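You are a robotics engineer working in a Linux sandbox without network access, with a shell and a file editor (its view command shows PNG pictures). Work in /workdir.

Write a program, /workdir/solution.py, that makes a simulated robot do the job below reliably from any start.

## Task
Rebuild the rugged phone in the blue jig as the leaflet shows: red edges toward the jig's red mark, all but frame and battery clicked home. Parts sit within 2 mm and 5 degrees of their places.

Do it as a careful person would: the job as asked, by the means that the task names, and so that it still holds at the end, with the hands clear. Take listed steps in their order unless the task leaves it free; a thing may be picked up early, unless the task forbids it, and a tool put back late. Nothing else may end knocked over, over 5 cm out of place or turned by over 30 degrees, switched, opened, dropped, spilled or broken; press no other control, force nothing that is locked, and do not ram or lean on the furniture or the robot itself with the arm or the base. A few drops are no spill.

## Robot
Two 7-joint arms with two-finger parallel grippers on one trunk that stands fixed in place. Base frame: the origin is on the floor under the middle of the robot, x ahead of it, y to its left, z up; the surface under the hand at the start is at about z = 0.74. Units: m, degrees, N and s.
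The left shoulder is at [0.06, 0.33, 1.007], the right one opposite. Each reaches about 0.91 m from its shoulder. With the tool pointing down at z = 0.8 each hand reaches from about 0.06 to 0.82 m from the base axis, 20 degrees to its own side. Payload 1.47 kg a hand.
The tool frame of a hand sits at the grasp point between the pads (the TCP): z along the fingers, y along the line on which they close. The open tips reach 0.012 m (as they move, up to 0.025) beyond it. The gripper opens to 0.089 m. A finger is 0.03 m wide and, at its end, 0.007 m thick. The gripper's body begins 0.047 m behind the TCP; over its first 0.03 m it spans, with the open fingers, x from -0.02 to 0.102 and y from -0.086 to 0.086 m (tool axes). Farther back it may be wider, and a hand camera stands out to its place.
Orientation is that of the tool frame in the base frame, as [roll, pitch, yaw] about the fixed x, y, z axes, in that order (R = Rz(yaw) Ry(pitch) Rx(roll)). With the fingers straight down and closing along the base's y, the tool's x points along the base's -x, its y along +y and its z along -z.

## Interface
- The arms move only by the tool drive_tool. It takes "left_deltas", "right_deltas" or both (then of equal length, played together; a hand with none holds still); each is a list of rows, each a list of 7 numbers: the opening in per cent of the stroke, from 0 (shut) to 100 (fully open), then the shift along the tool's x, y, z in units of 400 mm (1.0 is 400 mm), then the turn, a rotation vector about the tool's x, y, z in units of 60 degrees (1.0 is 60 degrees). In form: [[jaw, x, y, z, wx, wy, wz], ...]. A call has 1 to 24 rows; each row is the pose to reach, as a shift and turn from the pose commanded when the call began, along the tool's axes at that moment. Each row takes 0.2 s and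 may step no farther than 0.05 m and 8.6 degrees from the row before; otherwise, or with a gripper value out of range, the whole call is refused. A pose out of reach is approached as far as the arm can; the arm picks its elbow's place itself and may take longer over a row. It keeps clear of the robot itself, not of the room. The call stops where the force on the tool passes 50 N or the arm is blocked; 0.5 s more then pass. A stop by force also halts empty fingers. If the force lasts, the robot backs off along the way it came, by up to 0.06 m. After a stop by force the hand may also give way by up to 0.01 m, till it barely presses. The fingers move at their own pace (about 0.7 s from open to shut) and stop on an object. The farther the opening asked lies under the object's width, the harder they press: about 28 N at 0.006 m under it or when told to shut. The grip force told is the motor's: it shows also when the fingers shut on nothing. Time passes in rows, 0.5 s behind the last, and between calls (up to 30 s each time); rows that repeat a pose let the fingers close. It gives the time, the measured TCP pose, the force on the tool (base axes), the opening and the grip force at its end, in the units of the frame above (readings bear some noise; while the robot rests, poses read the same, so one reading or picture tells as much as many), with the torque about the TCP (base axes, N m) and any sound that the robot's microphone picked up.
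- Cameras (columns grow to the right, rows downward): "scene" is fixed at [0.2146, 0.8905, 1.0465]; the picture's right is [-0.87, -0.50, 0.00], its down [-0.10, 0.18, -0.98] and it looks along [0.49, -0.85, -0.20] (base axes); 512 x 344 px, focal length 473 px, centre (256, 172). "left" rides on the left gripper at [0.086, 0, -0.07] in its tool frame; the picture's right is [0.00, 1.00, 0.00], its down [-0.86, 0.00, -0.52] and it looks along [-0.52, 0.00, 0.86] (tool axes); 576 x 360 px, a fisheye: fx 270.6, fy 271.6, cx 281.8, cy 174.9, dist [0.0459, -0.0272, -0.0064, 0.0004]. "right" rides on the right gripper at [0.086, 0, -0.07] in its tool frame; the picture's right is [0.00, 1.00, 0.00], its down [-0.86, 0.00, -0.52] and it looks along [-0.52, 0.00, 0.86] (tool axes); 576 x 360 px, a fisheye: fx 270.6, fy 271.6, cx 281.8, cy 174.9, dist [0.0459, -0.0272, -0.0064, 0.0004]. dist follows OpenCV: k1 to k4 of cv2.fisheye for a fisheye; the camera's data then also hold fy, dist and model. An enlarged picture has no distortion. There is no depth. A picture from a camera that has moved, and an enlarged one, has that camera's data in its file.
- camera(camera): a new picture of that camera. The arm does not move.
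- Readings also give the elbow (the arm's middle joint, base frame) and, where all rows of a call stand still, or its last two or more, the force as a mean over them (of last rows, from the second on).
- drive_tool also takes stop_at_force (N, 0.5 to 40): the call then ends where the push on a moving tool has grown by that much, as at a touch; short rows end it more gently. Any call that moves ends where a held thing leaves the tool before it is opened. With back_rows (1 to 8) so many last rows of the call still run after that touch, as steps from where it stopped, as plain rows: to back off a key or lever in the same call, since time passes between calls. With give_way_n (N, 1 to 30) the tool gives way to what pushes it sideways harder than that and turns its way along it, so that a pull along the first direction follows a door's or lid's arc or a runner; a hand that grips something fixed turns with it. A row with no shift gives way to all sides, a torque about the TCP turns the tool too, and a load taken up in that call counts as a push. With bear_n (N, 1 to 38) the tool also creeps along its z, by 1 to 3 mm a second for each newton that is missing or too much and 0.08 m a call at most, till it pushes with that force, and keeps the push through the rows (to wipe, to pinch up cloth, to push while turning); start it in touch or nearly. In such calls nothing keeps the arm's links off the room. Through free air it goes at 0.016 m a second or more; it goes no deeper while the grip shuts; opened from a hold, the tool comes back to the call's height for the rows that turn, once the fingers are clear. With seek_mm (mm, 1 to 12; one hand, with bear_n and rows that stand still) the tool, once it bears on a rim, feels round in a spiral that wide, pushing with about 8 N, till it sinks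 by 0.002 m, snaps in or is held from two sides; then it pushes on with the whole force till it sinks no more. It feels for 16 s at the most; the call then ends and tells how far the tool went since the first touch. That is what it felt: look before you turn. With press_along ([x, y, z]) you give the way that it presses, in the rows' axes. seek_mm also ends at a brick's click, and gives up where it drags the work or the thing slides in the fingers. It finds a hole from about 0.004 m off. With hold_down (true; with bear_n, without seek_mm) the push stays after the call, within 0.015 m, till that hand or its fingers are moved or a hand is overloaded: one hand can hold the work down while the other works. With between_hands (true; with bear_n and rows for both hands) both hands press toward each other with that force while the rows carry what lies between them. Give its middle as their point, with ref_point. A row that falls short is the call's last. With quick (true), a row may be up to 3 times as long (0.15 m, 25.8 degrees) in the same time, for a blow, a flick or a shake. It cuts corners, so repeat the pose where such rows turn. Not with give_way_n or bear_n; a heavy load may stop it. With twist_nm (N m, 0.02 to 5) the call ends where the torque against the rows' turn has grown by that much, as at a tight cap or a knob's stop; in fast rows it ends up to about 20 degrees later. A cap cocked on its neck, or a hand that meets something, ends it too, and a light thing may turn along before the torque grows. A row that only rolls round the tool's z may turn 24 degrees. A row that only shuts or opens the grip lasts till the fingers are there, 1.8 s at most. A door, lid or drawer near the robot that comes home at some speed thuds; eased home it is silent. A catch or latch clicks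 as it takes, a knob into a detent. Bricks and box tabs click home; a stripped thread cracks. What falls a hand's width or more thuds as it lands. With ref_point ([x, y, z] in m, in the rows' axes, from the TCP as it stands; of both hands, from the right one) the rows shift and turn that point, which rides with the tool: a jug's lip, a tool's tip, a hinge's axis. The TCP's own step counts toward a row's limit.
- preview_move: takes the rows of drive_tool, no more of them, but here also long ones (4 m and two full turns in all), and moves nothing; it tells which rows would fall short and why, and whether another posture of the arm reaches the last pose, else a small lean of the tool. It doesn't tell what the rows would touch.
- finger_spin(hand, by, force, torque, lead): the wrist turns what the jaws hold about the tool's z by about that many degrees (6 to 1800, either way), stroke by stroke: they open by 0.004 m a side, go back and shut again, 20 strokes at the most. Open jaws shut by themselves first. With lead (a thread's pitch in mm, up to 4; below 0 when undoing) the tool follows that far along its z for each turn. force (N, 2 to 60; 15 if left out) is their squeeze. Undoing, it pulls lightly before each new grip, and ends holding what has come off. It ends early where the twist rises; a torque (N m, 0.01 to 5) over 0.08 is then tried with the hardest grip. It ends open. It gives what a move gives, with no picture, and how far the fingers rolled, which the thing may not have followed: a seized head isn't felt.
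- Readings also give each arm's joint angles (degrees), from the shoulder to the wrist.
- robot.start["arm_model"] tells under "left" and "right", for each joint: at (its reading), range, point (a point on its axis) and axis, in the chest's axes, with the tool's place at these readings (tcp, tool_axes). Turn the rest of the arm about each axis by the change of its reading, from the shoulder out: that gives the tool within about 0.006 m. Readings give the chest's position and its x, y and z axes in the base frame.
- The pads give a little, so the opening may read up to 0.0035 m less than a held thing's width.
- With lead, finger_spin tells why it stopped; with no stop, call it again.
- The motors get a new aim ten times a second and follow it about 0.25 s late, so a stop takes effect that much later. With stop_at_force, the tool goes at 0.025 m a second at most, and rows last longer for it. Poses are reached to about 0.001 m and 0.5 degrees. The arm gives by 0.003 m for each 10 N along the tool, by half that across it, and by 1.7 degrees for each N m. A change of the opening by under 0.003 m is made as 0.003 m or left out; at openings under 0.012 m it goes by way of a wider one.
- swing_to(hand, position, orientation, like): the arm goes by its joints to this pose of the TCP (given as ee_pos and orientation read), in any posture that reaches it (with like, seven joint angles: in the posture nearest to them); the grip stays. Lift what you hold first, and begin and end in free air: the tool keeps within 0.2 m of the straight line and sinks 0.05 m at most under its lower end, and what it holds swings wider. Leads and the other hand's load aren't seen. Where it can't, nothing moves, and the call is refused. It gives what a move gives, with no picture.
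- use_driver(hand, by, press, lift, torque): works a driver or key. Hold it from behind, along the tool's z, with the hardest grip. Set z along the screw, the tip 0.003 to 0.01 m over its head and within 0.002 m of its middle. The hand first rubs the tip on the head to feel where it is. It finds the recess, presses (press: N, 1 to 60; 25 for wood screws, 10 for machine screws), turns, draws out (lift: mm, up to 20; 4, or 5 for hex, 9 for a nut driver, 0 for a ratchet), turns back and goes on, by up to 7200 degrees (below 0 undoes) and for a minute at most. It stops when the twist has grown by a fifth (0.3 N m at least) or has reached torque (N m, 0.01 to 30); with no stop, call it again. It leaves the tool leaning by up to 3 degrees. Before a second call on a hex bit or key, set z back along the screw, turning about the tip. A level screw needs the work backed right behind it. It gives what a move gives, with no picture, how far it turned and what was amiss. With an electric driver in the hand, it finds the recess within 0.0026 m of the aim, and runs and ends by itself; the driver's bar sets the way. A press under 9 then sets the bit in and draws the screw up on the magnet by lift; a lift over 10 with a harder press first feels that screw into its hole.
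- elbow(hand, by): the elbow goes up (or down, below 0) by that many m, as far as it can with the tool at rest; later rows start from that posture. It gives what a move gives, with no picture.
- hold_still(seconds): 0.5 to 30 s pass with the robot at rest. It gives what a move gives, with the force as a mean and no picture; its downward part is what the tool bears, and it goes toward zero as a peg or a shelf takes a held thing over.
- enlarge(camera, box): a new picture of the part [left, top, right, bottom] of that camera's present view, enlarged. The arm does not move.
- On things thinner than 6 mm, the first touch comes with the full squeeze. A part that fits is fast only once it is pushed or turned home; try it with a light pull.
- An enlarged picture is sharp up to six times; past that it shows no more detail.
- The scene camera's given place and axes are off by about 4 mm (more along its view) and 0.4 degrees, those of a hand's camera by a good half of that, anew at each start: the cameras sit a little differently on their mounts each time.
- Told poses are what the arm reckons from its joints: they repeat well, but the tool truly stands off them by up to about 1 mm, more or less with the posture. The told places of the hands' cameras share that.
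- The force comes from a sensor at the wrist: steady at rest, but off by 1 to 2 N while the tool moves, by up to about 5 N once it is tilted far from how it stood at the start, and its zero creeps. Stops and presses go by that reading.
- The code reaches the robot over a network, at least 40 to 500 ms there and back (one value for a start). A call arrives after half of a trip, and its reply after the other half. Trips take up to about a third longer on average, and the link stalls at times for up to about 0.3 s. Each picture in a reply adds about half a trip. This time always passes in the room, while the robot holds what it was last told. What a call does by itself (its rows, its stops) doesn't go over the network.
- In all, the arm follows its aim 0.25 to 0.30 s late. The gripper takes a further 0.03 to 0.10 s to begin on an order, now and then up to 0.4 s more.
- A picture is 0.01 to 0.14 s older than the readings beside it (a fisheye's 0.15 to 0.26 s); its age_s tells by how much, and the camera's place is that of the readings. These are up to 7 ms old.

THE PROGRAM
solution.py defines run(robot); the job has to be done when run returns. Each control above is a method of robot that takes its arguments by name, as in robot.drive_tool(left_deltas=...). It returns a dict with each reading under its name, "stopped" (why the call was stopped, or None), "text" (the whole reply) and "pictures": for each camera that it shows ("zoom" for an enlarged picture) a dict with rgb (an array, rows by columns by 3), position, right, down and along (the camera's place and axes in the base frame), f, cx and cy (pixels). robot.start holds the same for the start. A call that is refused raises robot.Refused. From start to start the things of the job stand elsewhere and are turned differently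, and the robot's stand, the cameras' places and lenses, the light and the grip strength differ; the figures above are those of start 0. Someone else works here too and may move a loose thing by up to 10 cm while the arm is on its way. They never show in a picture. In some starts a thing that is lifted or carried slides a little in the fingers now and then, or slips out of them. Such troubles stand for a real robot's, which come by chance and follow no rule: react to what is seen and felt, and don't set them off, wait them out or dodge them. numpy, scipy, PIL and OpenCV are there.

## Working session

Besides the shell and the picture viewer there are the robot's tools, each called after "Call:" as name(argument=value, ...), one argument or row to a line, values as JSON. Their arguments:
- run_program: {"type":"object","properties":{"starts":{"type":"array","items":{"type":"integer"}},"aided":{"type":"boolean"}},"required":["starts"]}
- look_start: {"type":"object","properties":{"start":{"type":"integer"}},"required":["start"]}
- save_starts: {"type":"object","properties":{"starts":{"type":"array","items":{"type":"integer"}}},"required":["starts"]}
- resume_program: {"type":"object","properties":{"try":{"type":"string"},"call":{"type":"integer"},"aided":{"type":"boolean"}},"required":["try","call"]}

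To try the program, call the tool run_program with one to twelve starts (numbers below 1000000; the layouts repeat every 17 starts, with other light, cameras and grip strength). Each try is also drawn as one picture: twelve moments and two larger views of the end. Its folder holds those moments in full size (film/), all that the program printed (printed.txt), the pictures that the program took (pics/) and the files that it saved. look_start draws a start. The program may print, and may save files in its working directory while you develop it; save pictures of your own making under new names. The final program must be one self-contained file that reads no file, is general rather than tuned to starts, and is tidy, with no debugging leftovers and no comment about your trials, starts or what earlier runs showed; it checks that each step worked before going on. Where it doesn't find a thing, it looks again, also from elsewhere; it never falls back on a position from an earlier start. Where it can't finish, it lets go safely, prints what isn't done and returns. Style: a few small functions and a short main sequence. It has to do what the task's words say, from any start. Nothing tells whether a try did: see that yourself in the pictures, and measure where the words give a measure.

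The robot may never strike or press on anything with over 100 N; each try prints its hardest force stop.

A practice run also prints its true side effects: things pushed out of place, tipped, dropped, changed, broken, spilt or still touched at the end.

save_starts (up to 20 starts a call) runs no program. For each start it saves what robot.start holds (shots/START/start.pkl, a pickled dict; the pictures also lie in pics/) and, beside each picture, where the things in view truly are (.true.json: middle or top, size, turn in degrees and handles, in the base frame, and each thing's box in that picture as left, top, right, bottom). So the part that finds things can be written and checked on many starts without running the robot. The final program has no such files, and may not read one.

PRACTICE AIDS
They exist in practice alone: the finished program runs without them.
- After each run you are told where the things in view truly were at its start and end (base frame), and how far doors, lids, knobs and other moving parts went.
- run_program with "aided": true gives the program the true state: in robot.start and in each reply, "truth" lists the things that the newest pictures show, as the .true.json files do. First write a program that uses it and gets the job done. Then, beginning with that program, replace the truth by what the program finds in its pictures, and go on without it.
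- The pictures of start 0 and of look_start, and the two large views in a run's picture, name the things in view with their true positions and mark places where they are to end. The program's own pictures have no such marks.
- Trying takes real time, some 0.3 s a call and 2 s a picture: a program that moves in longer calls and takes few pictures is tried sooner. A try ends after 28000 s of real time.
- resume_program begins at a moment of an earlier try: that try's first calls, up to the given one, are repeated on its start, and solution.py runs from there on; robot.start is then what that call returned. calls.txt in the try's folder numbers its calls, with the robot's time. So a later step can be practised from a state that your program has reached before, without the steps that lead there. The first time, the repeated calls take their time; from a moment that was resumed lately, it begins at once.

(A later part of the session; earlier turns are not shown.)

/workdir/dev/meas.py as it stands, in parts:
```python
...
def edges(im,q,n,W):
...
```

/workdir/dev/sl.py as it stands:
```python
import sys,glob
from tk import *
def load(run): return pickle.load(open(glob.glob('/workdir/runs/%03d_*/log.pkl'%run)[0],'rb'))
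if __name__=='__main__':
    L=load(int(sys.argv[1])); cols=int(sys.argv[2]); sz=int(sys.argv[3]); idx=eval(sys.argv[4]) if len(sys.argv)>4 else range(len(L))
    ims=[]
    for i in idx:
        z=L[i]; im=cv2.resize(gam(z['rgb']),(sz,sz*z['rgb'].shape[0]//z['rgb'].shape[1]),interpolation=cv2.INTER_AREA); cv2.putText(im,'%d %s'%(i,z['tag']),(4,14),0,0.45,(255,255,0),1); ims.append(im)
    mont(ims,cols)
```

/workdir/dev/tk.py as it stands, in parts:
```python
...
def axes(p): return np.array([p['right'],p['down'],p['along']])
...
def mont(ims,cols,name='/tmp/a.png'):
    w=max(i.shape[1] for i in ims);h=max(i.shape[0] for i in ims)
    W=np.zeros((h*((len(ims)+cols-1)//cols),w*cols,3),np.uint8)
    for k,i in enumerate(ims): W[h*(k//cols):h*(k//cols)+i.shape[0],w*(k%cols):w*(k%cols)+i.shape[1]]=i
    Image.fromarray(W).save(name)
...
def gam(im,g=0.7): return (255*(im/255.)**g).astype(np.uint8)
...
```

```bash
cd /workdir/dev; grep -v "^\[{" ../runs/013_start13/printed.txt | sed 's/stopped in row/sir/; s/(left hand).*//; s/ T \[[^]]*\]//; s/err \[[^]]*\] \[[^]]*\]//' | cut -c1-150 | grep -v "^shut\|^hover" | head -26; python sl.py 13 4 390 "[0,1,2,3,4,5,6,7,9,10,11,12]"
```

```text
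shell down p [731.6 201.1 767.1]  F [0.0, 0.3, 0.8] w 0.068 0.1 t 422.2 | 
touch [524.6 211.1 785. ] p [524.9 210.8 785.9]  F [0.1, 0.5, 0.8] w 0.06 27.4 t 435.6 | sir 16 
shell ptouch [524.6 211.1 796.1] p [524.6 210.9 797.2]  F [-0.2, 0.5, 1.5] w 0.0 21.3 t 447.2 | sir 6 
press 6 p [524.7 211.  797.2]  F [0.3, 0.6, 1.2] w 0.0 22.1 t 448.7 | sir 5 
press 10 p [524.9 211.  797.2]  F [0.0, 0.9, 2.0] w 0.0 21.9 t 450.7 | sir 7 
press 15 p [525.  211.  797.2]  F [-0.8, 1.0, 2.5] w 0.0 22.4 t 453.1 | sir 9 
press 20 p [525.  211.  797.2]  F [-0.8, 0.9, 2.8] w 0.0 21.8 t 455.9 | sir 11 
press 25 p [525.  210.9 797.1]  F [-1.2, 0.9, 3.0] w 0.0 22.1 t 459.2 | sir 13 
press 30 p [525.5 210.8 797.2]  F [-1.5, 1.0, 4.7] w 0.0 21.6 t 462.9 | sir 15 
press 35 p [525.1 211.1 796. ]  F [-1.9, 0.8, 4.9] w 0.0 22.0 t 467.2 | heard: snap / sir 18 
lens down p [663.7 366.3 777.2]  F [0.0, 0.5, 0.6] w 0.044 0.1 t 477.6 | 
touch [530.43 268.12 797.72] p [530.2 268.1 798.9]  F [0.3, 0.5, 0.8] w 0.036 27.8 t 490.0 | sir 7 
lens ptouch [530.43 268.12 799.6 ] p [531.3 268.8 801.8]  F [0.2, 0.4, 0.9] w 0.0 22.2 t 500.8 | sir 5 
press 6 p [531.5 268.7 801.8]  F [0.1, 0.4, 1.1] w 0.0 22.3 t 502.6 | sir 6 
press 10 p [532.  268.3 801.9]  F [-0.3, 0.6, 1.9] w 0.0 22.0 t 504.7 | sir 7 
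press 15 p [531.9 268.2 801.9]  F [-0.3, 0.7, 3.3] w 0.0 21.8 t 507.2 | sir 9 
press 20 p [532.  268.1 801.8]  F [-0.2, 1.3, 4.0] w 0.0 22.0 t 510.2 | sir 12 
press 25 p [531.5 267.7 800.6]  F [-0.9, 0.4, 2.8] w 0.0 21.9 t 513.7 | heard: snap / sir 14 
sens down p [712.2 424.8 778.1]  F [-0.1, 0.2, 0.5] w 0.0212 0.0 t 525.5 | 
touch [524.52 237.1  798.78] p [525. 237. 799.]  F [0.1, 0.5, 2.3] w 0.0128 20.9 t 538.4 | sir 7 
sens ptouch [524.52 237.1  800.1 ] p [524.7 237.  802. ]  F [0.0, 0.4, 1.0] w 0.0 21.8 t 548.8 | sir 6 
press 6 p [524.9 236.8 801.9]  F [-0.3, 0.1, 1.3] w 0.0 21.6 t 550.3 | sir 5 
press 10 p [524.6 237.  800.9]  F [-0.3, 0.4, 1.8] w 0.0 21.8 t 552.5 | heard: snap / sir 8 
hatch down p [719.5 372.7 778. ]  F [0.0, 0.3, 0.7] w 0.042 0.1 t 563.0 | 
touch [524.74 165.1  797.9 ] p [524.7 165.1 799.3]  F [0.0, -0.1, 0.8] w 0.034 27.7 t 576.0 | sir 7 
hatch ptouch [524.74 165.1  799.6 ] p [524.5 165.3 801.7]  F [-0.1, 0.1, 0.7] w 0.0 22.0 t 586.8 | sir 5 
```

View /tmp/a.png

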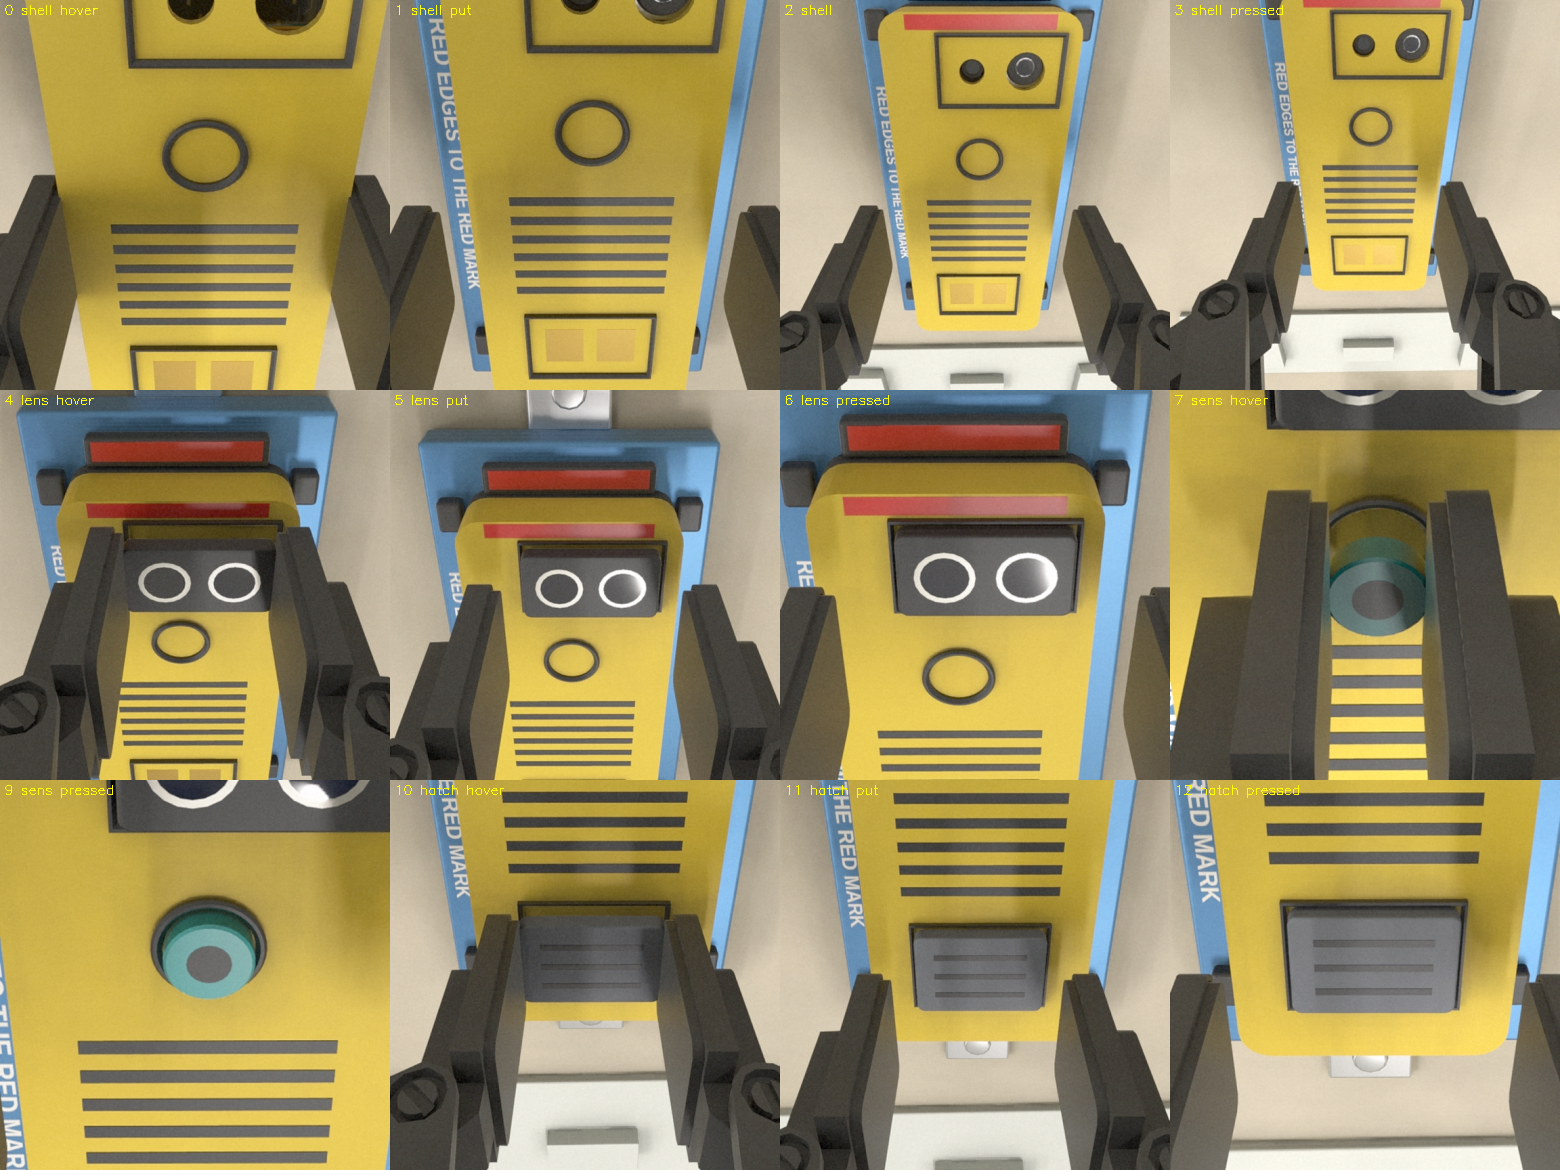

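```bash
cd /workdir/dev; python - <<'EOF'
from tk import *
D=pickle.load(open('D13c.pkl','rb'))
mont([gam(D[i]['rgb']) for i in (0,1,3,5,6,7)],3)
for i in range(8): print(i,(D[i]['position']*1000).round(0),round(D[i]['f']))
EOF
```

```text
0 [452. 189. 974.] 447
1 [453. 189. 894.] 331
2 [536. 275. 974.] 445
3 [537. 275. 894.] 329
4 [623. 192. 974.] 447
5 [623. 190. 895.] 331
6 [539. 105. 974.] 445
7 [538. 104. 894.] 330
```

View /tmp/a.png

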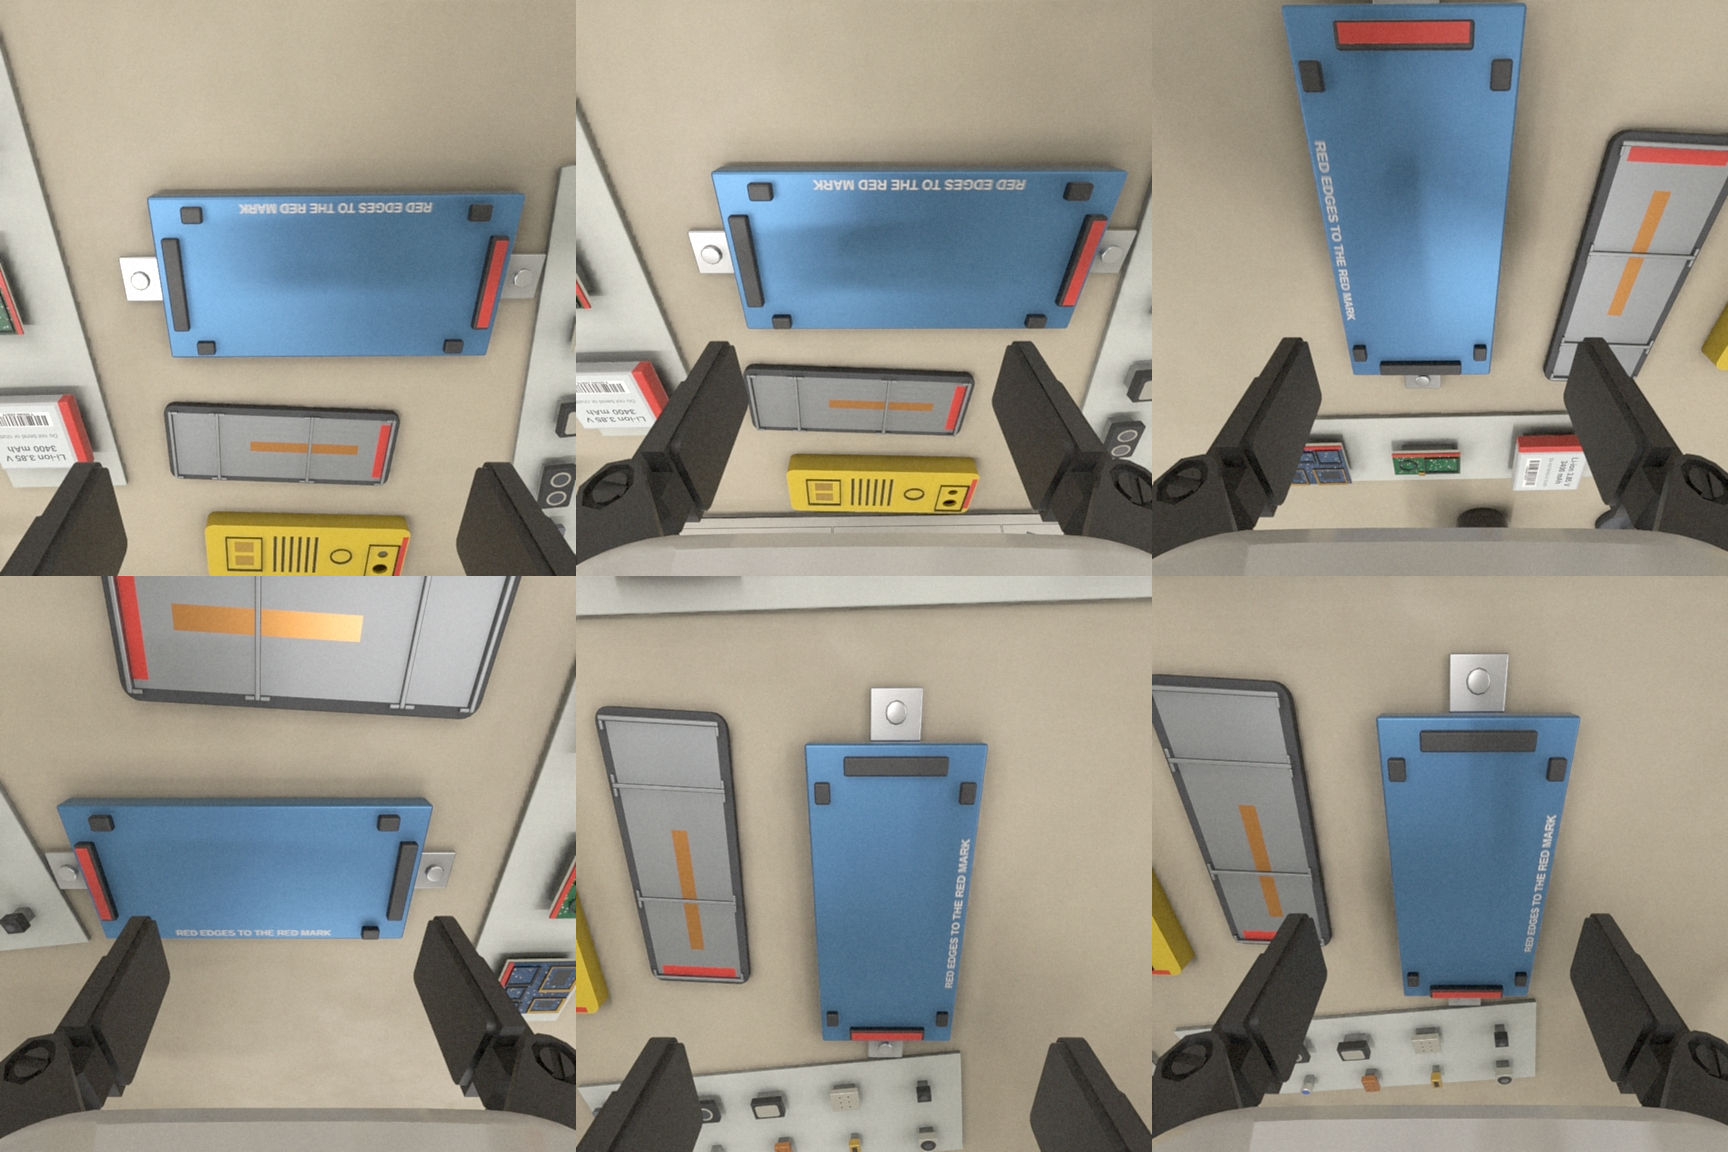

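```bash
mkdir -p /workdir/dev/src; cd /workdir/dev/src; cat > a_geom.py <<'EOF'
"""Rebuilds the rugged phone with the left hand. Lengths are in mm, angles in degrees.

Every part has a model of its edges. The model is searched for in the hand camera's pictures, the part is
gripped, lined up with its seat while it is in the hand, set down, and pressed until it is heard to snap.
A thing's own axes: x toward its red edge, z up from its underside.
The hand's axes: x toward its camera, y along the closing line, z up along the fingers.
"""
from dataclasses import dataclass

import cv2
import numpy as np
from scipy.spatial.transform import Rotation

inv = np.linalg.inv
UP = np.array([0.0, 0.0, 1.0])
TABLE = 740.0


class Trouble(Exception):
    """A step did not work out."""


# ---------------------------------------------------------------- geometry

def pose(place=(0, 0, 0), yaw=0.0, lean=0.0, roll=0.0):
    """A 4x4 pose; a positive lean raises the x axis."""
    m = np.eye(4)
    m[:3, :3] = Rotation.from_euler("ZYX", [yaw, -lean, roll], degrees=True).as_matrix()
    m[:3, 3] = place
    return m


def angles(m):
    """Yaw, lean and roll of a pose."""
    return Rotation.from_matrix(m[:3, :3]).as_euler("ZYX", degrees=True) * [1, -1, 1]


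def apply(m, points):
    return np.asarray(points) @ m[:3, :3].T + m[:3, 3]


def shifted(m, by):
    return pose(by) @ m


def wrap(angle, period=360.0):
    return (angle + period / 2) % period - period / 2


EOF
cat > b_shapes.py <<'EOF'
# ---------------------------------------------------------------- models of the parts

@dataclass
class Shape:
    """Edge samples (place, outward normal, and whether only seen from that side) and solid boxes."""
    edges: np.ndarray
    boxes: np.ndarray

    def __add__(self, other):
        return Shape(np.vstack([self.edges, other.edges]), np.vstack([self.boxes, other.boxes]))

    def at(self, place):
        return Shape(self.edges + np.r_[place, 0, 0, 0, 0], self.boxes + np.asarray(place))


NOTHING = Shape(np.zeros((0, 7)), np.zeros((0, 2, 3)))


def mark(x, y, length, width, z, corner=0.0, facing=0):
    """A flat outline; a circle if the corner radius is half the length."""
    step = np.clip(max(length, width) / 40, 0.5, 2.0)
    if 2 * corner >= length == width:
        turn = np.linspace(0, 2 * np.pi, max(8, int(np.pi * length / step)), endpoint=False)
        normals = np.c_[np.cos(turn), np.sin(turn)]
        points = normals * length / 2
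    else:
        points, normals = [], []
        for normal, out, side in (((1, 0), length, width), ((0, 1), width, length)):
            reach = max(0.0, side / 2 - corner - 0.6)
            for along in np.linspace(-reach, reach, int(2 * reach / step) + 1):
                for sign in (1, -1):
                    normals.append(sign * np.array(normal))
                    points.append(normals[-1] * out / 2 + along * np.array(normal[::-1]))
    zero = np.zeros(len(points))
    return Shape(np.c_[np.add(points, (x, y)), zero + z, normals, zero, zero + facing], NOTHING.boxes)


def solid(x, y, length, width, low, high):
    box = [[x - length / 2, y - width / 2, low], [x + length / 2, y + width / 2, high]]
    return Shape(NOTHING.edges, np.array([box], float))


def block(x, y, length, width, low, high, corner=0.0, bevel=0.0):
    """A block or a cylinder: its top edge and the foot that faces the camera."""
    inset = 0.6 * corner + bevel + 0.2
    return (mark(x, y, length - bevel, width - bevel, high - bevel / 2, corner)
            + mark(x, y, length - bevel, width - bevel, low, corner, facing=1)
            + solid(x, y, length - inset, width - inset, low, high - bevel - 0.1))


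def socket(x, y, length, width, z, is_round=False):
    """The low rim that takes a part of this size."""
    corner = length if is_round else 0
    shape = (mark(x, y, length + 3.05, width + 3.05, z + 1.5, corner)
             + mark(x, y, length + 3.05, width + 3.05, z, corner, facing=1)
             + mark(x, y, length + 0.6, width + 0.6, z, corner, facing=-1))
    for sign in () if is_round else (1, -1):
        shape += solid(x + sign * (length / 2 + 0.9), y, 1.0, width + 2.8, z, z + 1.3)
        shape += solid(x, y + sign * (width / 2 + 0.9), length + 2.8, 1.0, z, z + 1.3)
    return shape


def disc(x, y, diameter, z):
    return mark(x, y, diameter, diameter, z, diameter)


def several(shapes):
    return sum(shapes, NOTHING)


def shield(width):
    return block(0, 0, 18, width, 0, 4) + several(disc(x, y, 1.2, 4) for x in (-5, 0, 5) for y in (-3, 3))


JIG = (block(0, 0, 174, 84, -12, 0, 1, 0.8) + mark(79, 0, 6, 45, 4.5)
       + several(block(x, 0, 8.5, 48, 0, 4.5, 1, 0.8) for x in (-78.8, 78.8))
       + several(block(x, y, 10, 7, 0, 4.5, 1, 0.8) for x in (-67.5, 67.5) for y in (-34, 34)))
FRAME = (block(0, 0, 148, 60, 0, 5.3, 7) + mark(0, 0, 137.5, 50, 5.3) + mark(66, 0, 8, 44, 5.3) + mark(15, 1, 70, 8, 5.3)
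         + several(solid(x, 0, 2.4, 54, 5.3, 7.8) for x in (-69.4, -40.5, 18.5, 69.4)))
LOGIC = (block(0, 0, 48, 50, 2.8, 4) + mark(23.35, 0, 1.3, 50, 4) + mark(-12, -11, 10, 14, 4) + mark(-12, 15, 10, 6, 4)
         + socket(13, -14, 14, 14, 4) + socket(13, 2.6, 10, 10, 4) + socket(13, 17, 13, 8, 4)
         + socket(-12, -11, 18, 20, 4) + socket(-12, 15, 18, 12, 4))
EOF
cat > c_view.py <<'EOF'
# ---------------------------------------------------------------- seeing

def tip_length(opening):
    """How far the fingertips reach beyond the grasp point."""
    return np.interp(opening, [0, 9.6, 17.7, 30.7, 45, 57.7, 70.7, 88.7], [24.1, 25, 25.2, 24.9, 23.6, 21.8, 18.4, 12.1])


def hand_boxes(opening):
    """The gripper as boxes in its own axes."""
    tip = -tip_length(opening)
    shape = solid(0, 0, 80, 172, 44, 80)
    for sign in (1, -1):
        for thickness, above_tip in ((7.5, -0.5), (15, 9), (45, 30)):
            shape += solid(0, sign * (opening / 2 + 0.3 + thickness / 2), 33, thickness, tip + above_tip, 47)
    return shape.boxes


def hidden(eye, points, boxes):
    """Which points have a box between them and the eye."""
    ray = eye - points + 1e-9
    out = np.zeros(len(points), bool)
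    for low, high in boxes:
        a, b = (low - points) / ray, (high - points) / ray
        out |= np.minimum(a, b).max(1).clip(0) < np.maximum(a, b).min(1).clip(None, 1)
    return out


class View:
    """An enlarged picture with the poses of its camera and of the hand."""

    def __init__(self, picture, hand, opening, mount):
        self.rgb = picture["rgb"]
        self.image = cv2.GaussianBlur(np.sqrt(self.rgb.astype(np.float32) * 255), (0, 0), 0.8)
        self.focal, self.centre = picture["f"], np.array([picture["cx"], picture["cy"]]) - 0.5
        self.hand, self.opening = hand, opening
        camera = pose(np.array(picture["position"]) * 1000)
        camera[:3, :3] = np.transpose([picture["right"], picture["down"], picture["along"]])
        self.camera = camera @ mount

    def pixels(self, points, nudge=np.eye(4)):
        seen = apply(inv(self.camera @ nudge), points)
        return self.centre + self.focal * seen[..., :2] / np.maximum(seen[..., 2:], 1)

    def sample(self, pixels):
        pixels = pixels.astype(np.float32)
        return cv2.remap(self.image, pixels[..., 0], pixels[..., 1], cv2.INTER_LINEAR, borderMode=cv2.BORDER_REPLICATE)

    def margin(self, pixels):
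        """How many pixels lie between these and the picture's border."""
        return np.minimum(pixels, np.array(self.rgb.shape[1::-1]) - 1 - pixels).min(-1)

    def visible(self, shape, at, others=()):
        """Which edge samples of a shape at this pose are in sight; others are (shape, pose) pairs in the way."""
        eye, points = self.camera[:3, 3], apply(at, shape.edges[:, :3])
        toward = ((apply(inv(at), eye) - shape.edges[:, :3]) * shape.edges[:, 3:6]).sum(1)
        good = (shape.edges[:, 6] == 0) | (toward * shape.edges[:, 6] > 25)
        good &= self.margin(self.pixels(points)) > 8
        for boxes, m in [(hand_boxes(self.opening), self.hand), (shape.boxes, at)] + [(s.boxes, m) for s, m in others]:
            good[good] = ~hidden(apply(inv(m), eye), apply(inv(m), points[good]), boxes)
        return good
EOF
cat > d_hand.py <<'EOF'
# ---------------------------------------------------------------- moving

FLIP = np.diag([1.0, -1, -1, 1])
LENS = np.array([86.0, 0, 70])
LENS_AXES = np.array([[0, -1, 0], [-0.857, 0, 0.515], [-0.515, 0, -0.857]])


class Hand:
    """One arm, moved by absolute poses, and its camera."""

    def __init__(self, robot, side):
        self.robot, self.side, self.heard, self.mount = robot, side, [], np.eye(4)
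        self.fisheye = robot.start["pictures"].get(side)
        self.read(robot.start)
        self.aim, self.jaw = self.pose, self.opening
        self.heading = wrap(angles(self.pose)[0] - 20) + 20

    def read(self, reply):
        self.reply = reply
        tool = pose(np.array(reply[self.side + "_ee_pos"]) * 1000)
        tool[:3, :3] = Rotation.from_euler("xyz", reply[self.side + "_orientation"], degrees=True).as_matrix()
        self.pose, self.opening = tool @ FLIP, reply[self.side + "_grip_width"] * 1000
        self.heard += [line for line in reply.get("text", "").splitlines() if line.startswith("heard")]

    def move(self, goal=None, jaw=None, step=40.0, rest=0, **options):
        """Goes straight to a pose, in rows of this step. False if it was stopped or fell short."""
        goal = self.aim if goal is None else goal
        self.jaw = self.jaw if jaw is None else jaw
        start = np.r_[self.aim[:3, 3], self.heading, angles(self.aim)[1]]
        way = np.r_[goal[:3, 3], wrap(angles(goal)[0] - 20) + 20, angles(goal)[1]] - start
        count = int(max(1, np.linalg.norm(way[:3]) / step + 0.99, np.linalg.norm(way[3:]) / 7.5 + 0.99))
        stations = [start + way * min(1, (i + 1) / count) for i in range(count + rest)]
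        for first in range(0, len(stations), 20):
            batch = stations[first:first + 20]
            rows = [self.row(pose(s[:3], *s[3:])) for s in batch]
            self.read(self.robot.drive_tool(**{self.side + "_deltas": rows}, **options))
            done, end = not self.reply["stopped"] and "out of reach" not in self.reply["text"], batch[-1]
            if not done:
                share = (self.pose[:3, 3] - start[:3]) @ way[:3] / max(way[:3] @ way[:3], 1e-6)
                end = start + way * share
            self.aim, self.heading = pose(end[:3], *end[3:]), end[3]
            if not done:
                return False
        return True

    def row(self, goal):
        delta = inv(self.aim @ FLIP) @ goal @ FLIP
        turn = Rotation.from_matrix(delta[:3, :3]).as_rotvec(degrees=True)
        return [float(v) for v in (np.clip(self.jaw / 0.89, 0, 100), *(delta[:3, 3] / 400), *(turn / 60))]

    def look(self, place, radius):
        """An enlarged picture of what lies within this radius of a place."""
        x, y, z = ray = LENS_AXES @ (apply(inv(self.pose), place) - LENS)
        eye = self.fisheye
        scale = eye["f"] * np.arctan2(np.hypot(x, y), z) / max(np.hypot(x, y), 1e-6)
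        size = np.array(eye["rgb"].shape[1::-1])
        half = np.clip(eye["f"] * np.arctan2(radius, np.linalg.norm(ray)), 45, size[1] / 2)
        middle = np.clip([eye["cx"] + scale * x, eye["cy"] + scale * y], half, size - half)
        box = [int(v) for v in (*(middle - half), *(middle + half))]
        picture = self.robot.enlarge(camera=self.side, box=box)["pictures"]["zoom"]
        return View(picture, self.pose, self.opening, self.mount)
EOF
cat > ../t_survey.py <<'EOF'
import pickle
def run(robot):
    Hand(robot,'right').move(pose((300,-300,1060),180))
    h=Hand(robot,'left'); V=[]
    h.move(pose((450,300,1000),0,31))
    def shot(P,r,tag):
        v=h.look(P,r); V.append(dict(rgb=v.rgb,f=v.focal,centre=v.centre,hand=v.hand,opening=v.opening,camera=v.camera,tag=tag,joints=h.reply['left_joint angles']))
    for x,xs,ys in ((420,(430,),(510,350,190,30)),(620,(600,770),(30,190,350,510))):
        for y in ys:
            ok=h.move(pose((x,y,990),0,31),rest=3)
            if not ok: print('short',x,y,h.reply['text'][-300:])
            for X in xs: shot((X,y,755),105,'tile')
    h.move(pose((620,250,990),0,31),rest=3); shot((720,250,755),400,'wide')
    pickle.dump((V,robot.start['truth'],robot.camera(camera='left').get('truth')),open('survey.pkl','wb'))
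    print(h.reply['left_joint angles'])
EOF
cat > ../mk.sh <<'EOF'
#!/bin/bash
cd /workdir/dev; (for f in src/*.py; do cat $f; done; [ -n "$1" ] && for f in "$@"; do cat $f; done) > ../solution.py; python -m pyflakes ../solution.py 2>/dev/null | head; python -c "import ast;ast.parse(open('/workdir/solution.py').read())"
EOF
chmod +x ../mk.sh; ../mk.sh t_survey.py
```

```text
(no output)
```

Call:
run_program(
  starts=[12],
  aided=true,
)

```text
start 12: the program ran to its end; ended at 33 s after 26 calls; force stops 0; side effects: none; picture: runs/014_start12/film.png
truly, at the start (base frame, m): screen frame middle [0.727, 0.229, 0.744], turned 93.0 degrees; thick battery middle [0.804, 0.05, 0.755], turned -88.0 degrees; logic board middle [0.629, 0.043, 0.753], turned -88.0 degrees; charging board middle [0.714, 0.046, 0.753], turned -88.0 degrees; main camera middle [0.522, 0.403, 0.754], turned -88.0 degrees; wide camera middle [0.524, 0.351, 0.754], turned -88.0 degrees; earpiece middle [0.578, 0.405, 0.754], turned -88.0 degrees; large shield middle [0.58, 0.353, 0.753], turned -88.0 degrees; small shield middle [0.634, 0.407, 0.753], turned -88.0 degrees; loudspeaker middle [0.636, 0.355, 0.754], turned -88.0 degrees; back shell middle [0.814, 0.186, 0.747], turned -88.0 degrees; lens cover middle [0.692, 0.356, 0.753], turned -88.0 degrees; finger sensor middle [0.746, 0.41, 0.753], turned -88.0 degrees; card hatch middle [0.748, 0.358, 0.753], turned -88.0 degrees; stage clip middle [0.424, -0.17, 0.759], turned 180.0 degrees; microscope head middle [0.664, -0.085, 0.8], turned -90.0 degrees
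truly, at the end (base frame, m): screen frame middle [0.727, 0.229, 0.744], turned 93.0 degrees; thick battery middle [0.804, 0.05, 0.755], turned -88.0 degrees; logic board middle [0.629, 0.043, 0.753], turned -88.0 degrees; charging board middle [0.714, 0.046, 0.753], turned -88.0 degrees; main camera middle [0.522, 0.403, 0.754], turned -88.0 degrees; wide camera middle [0.524, 0.351, 0.754], turned -88.0 degrees; earpiece middle [0.578, 0.405, 0.754], turned -88.0 degrees; large shield middle [0.58, 0.353, 0.753], turned -88.0 degrees; small shield middle [0.634, 0.407, 0.753], turned -88.0 degrees; loudspeaker middle [0.636, 0.355, 0.754], turned -88.0 degrees; vibration motor middle [0.69, 0.408, 0.754], turned -88.0 degrees; back shell middle [0.814, 0.186, 0.747], turned -88.0 degrees; lens cover middle [0.692, 0.356, 0.753], turned -88.0 degrees; finger sensor middle [0.746, 0.41, 0.753], turned -88.0 degrees; card hatch middle [0.748, 0.358, 0.753], turned -88.0 degrees; long parts board middle [0.635, 0.381, 0.745], turned -88.0 degrees
[-80.3, 12.1, 91.0, 124.3, -34.7, 28.5, 34.3]
```

```bash
cd /workdir/dev; python - <<'EOF'
from tk import *
V,t0,t1=pickle.load(open('../runs/014_start12/survey.pkl','rb'))
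for v in V: print(v['joints'],v['hand'][:3,3].round(1),round(v['f']))
mont([cv2.resize(v['rgb'],(380,380),interpolation=cv2.INTER_AREA) for v in V[1:]],4)
EOF
```

```text
[-5.2, -35.2, -26.5, 153.2, 0.7, 31.7, -31.5] [419.7 510.2 989.9] 896
[-3.2, -45.5, -0.6, 162.7, 2.6, 31.7, -5.5] [419.6 349.8 989.6] 896
[1.1, -39.9, 25.2, 156.6, 5.8, 31.8, 21.0] [420.1 189.6 989.5] 889
[-11.3, -25.9, 55.0, 137.7, -1.1, 35.0, 46.0] [420.1  29.4 990.1] 896
[-19.1, 25.9, 60.3, 102.4, -55.6, 48.8, 66.2] [620.5  30.2 989.7] 886
[-19.1, 25.9, 60.3, 102.4, -55.6, 48.8, 66.2] [620.5  30.2 989.7] 864
[-61.1, 11.5, 79.0, 120.9, -38.1, 31.2, 43.3] [619.7 190.  989.8] 887
[-61.1, 11.5, 79.0, 120.9, -38.1, 31.2, 43.3] [619.7 190.  989.8] 868
[-93.4, 20.5, 94.1, 125.1, -38.8, 29.1, 25.1] [620.3 350.4 990. ] 886
[-93.4, 20.5, 94.1, 125.1, -38.8, 29.1, 25.1] [620.3 350.4 990. ] 864
[-98.5, 33.5, 86.1, 117.5, -41.2, 34.2, 7.3] [619.4 510.2 990.2] 887
[-98.5, 33.5, 86.1, 117.5, -41.2, 34.2, 7.3] [619.4 510.2 990.2] 869
[-80.3, 12.1, 91.0, 124.3, -34.7, 28.5, 34.3] [619.8 250.4 990.1] 302
```

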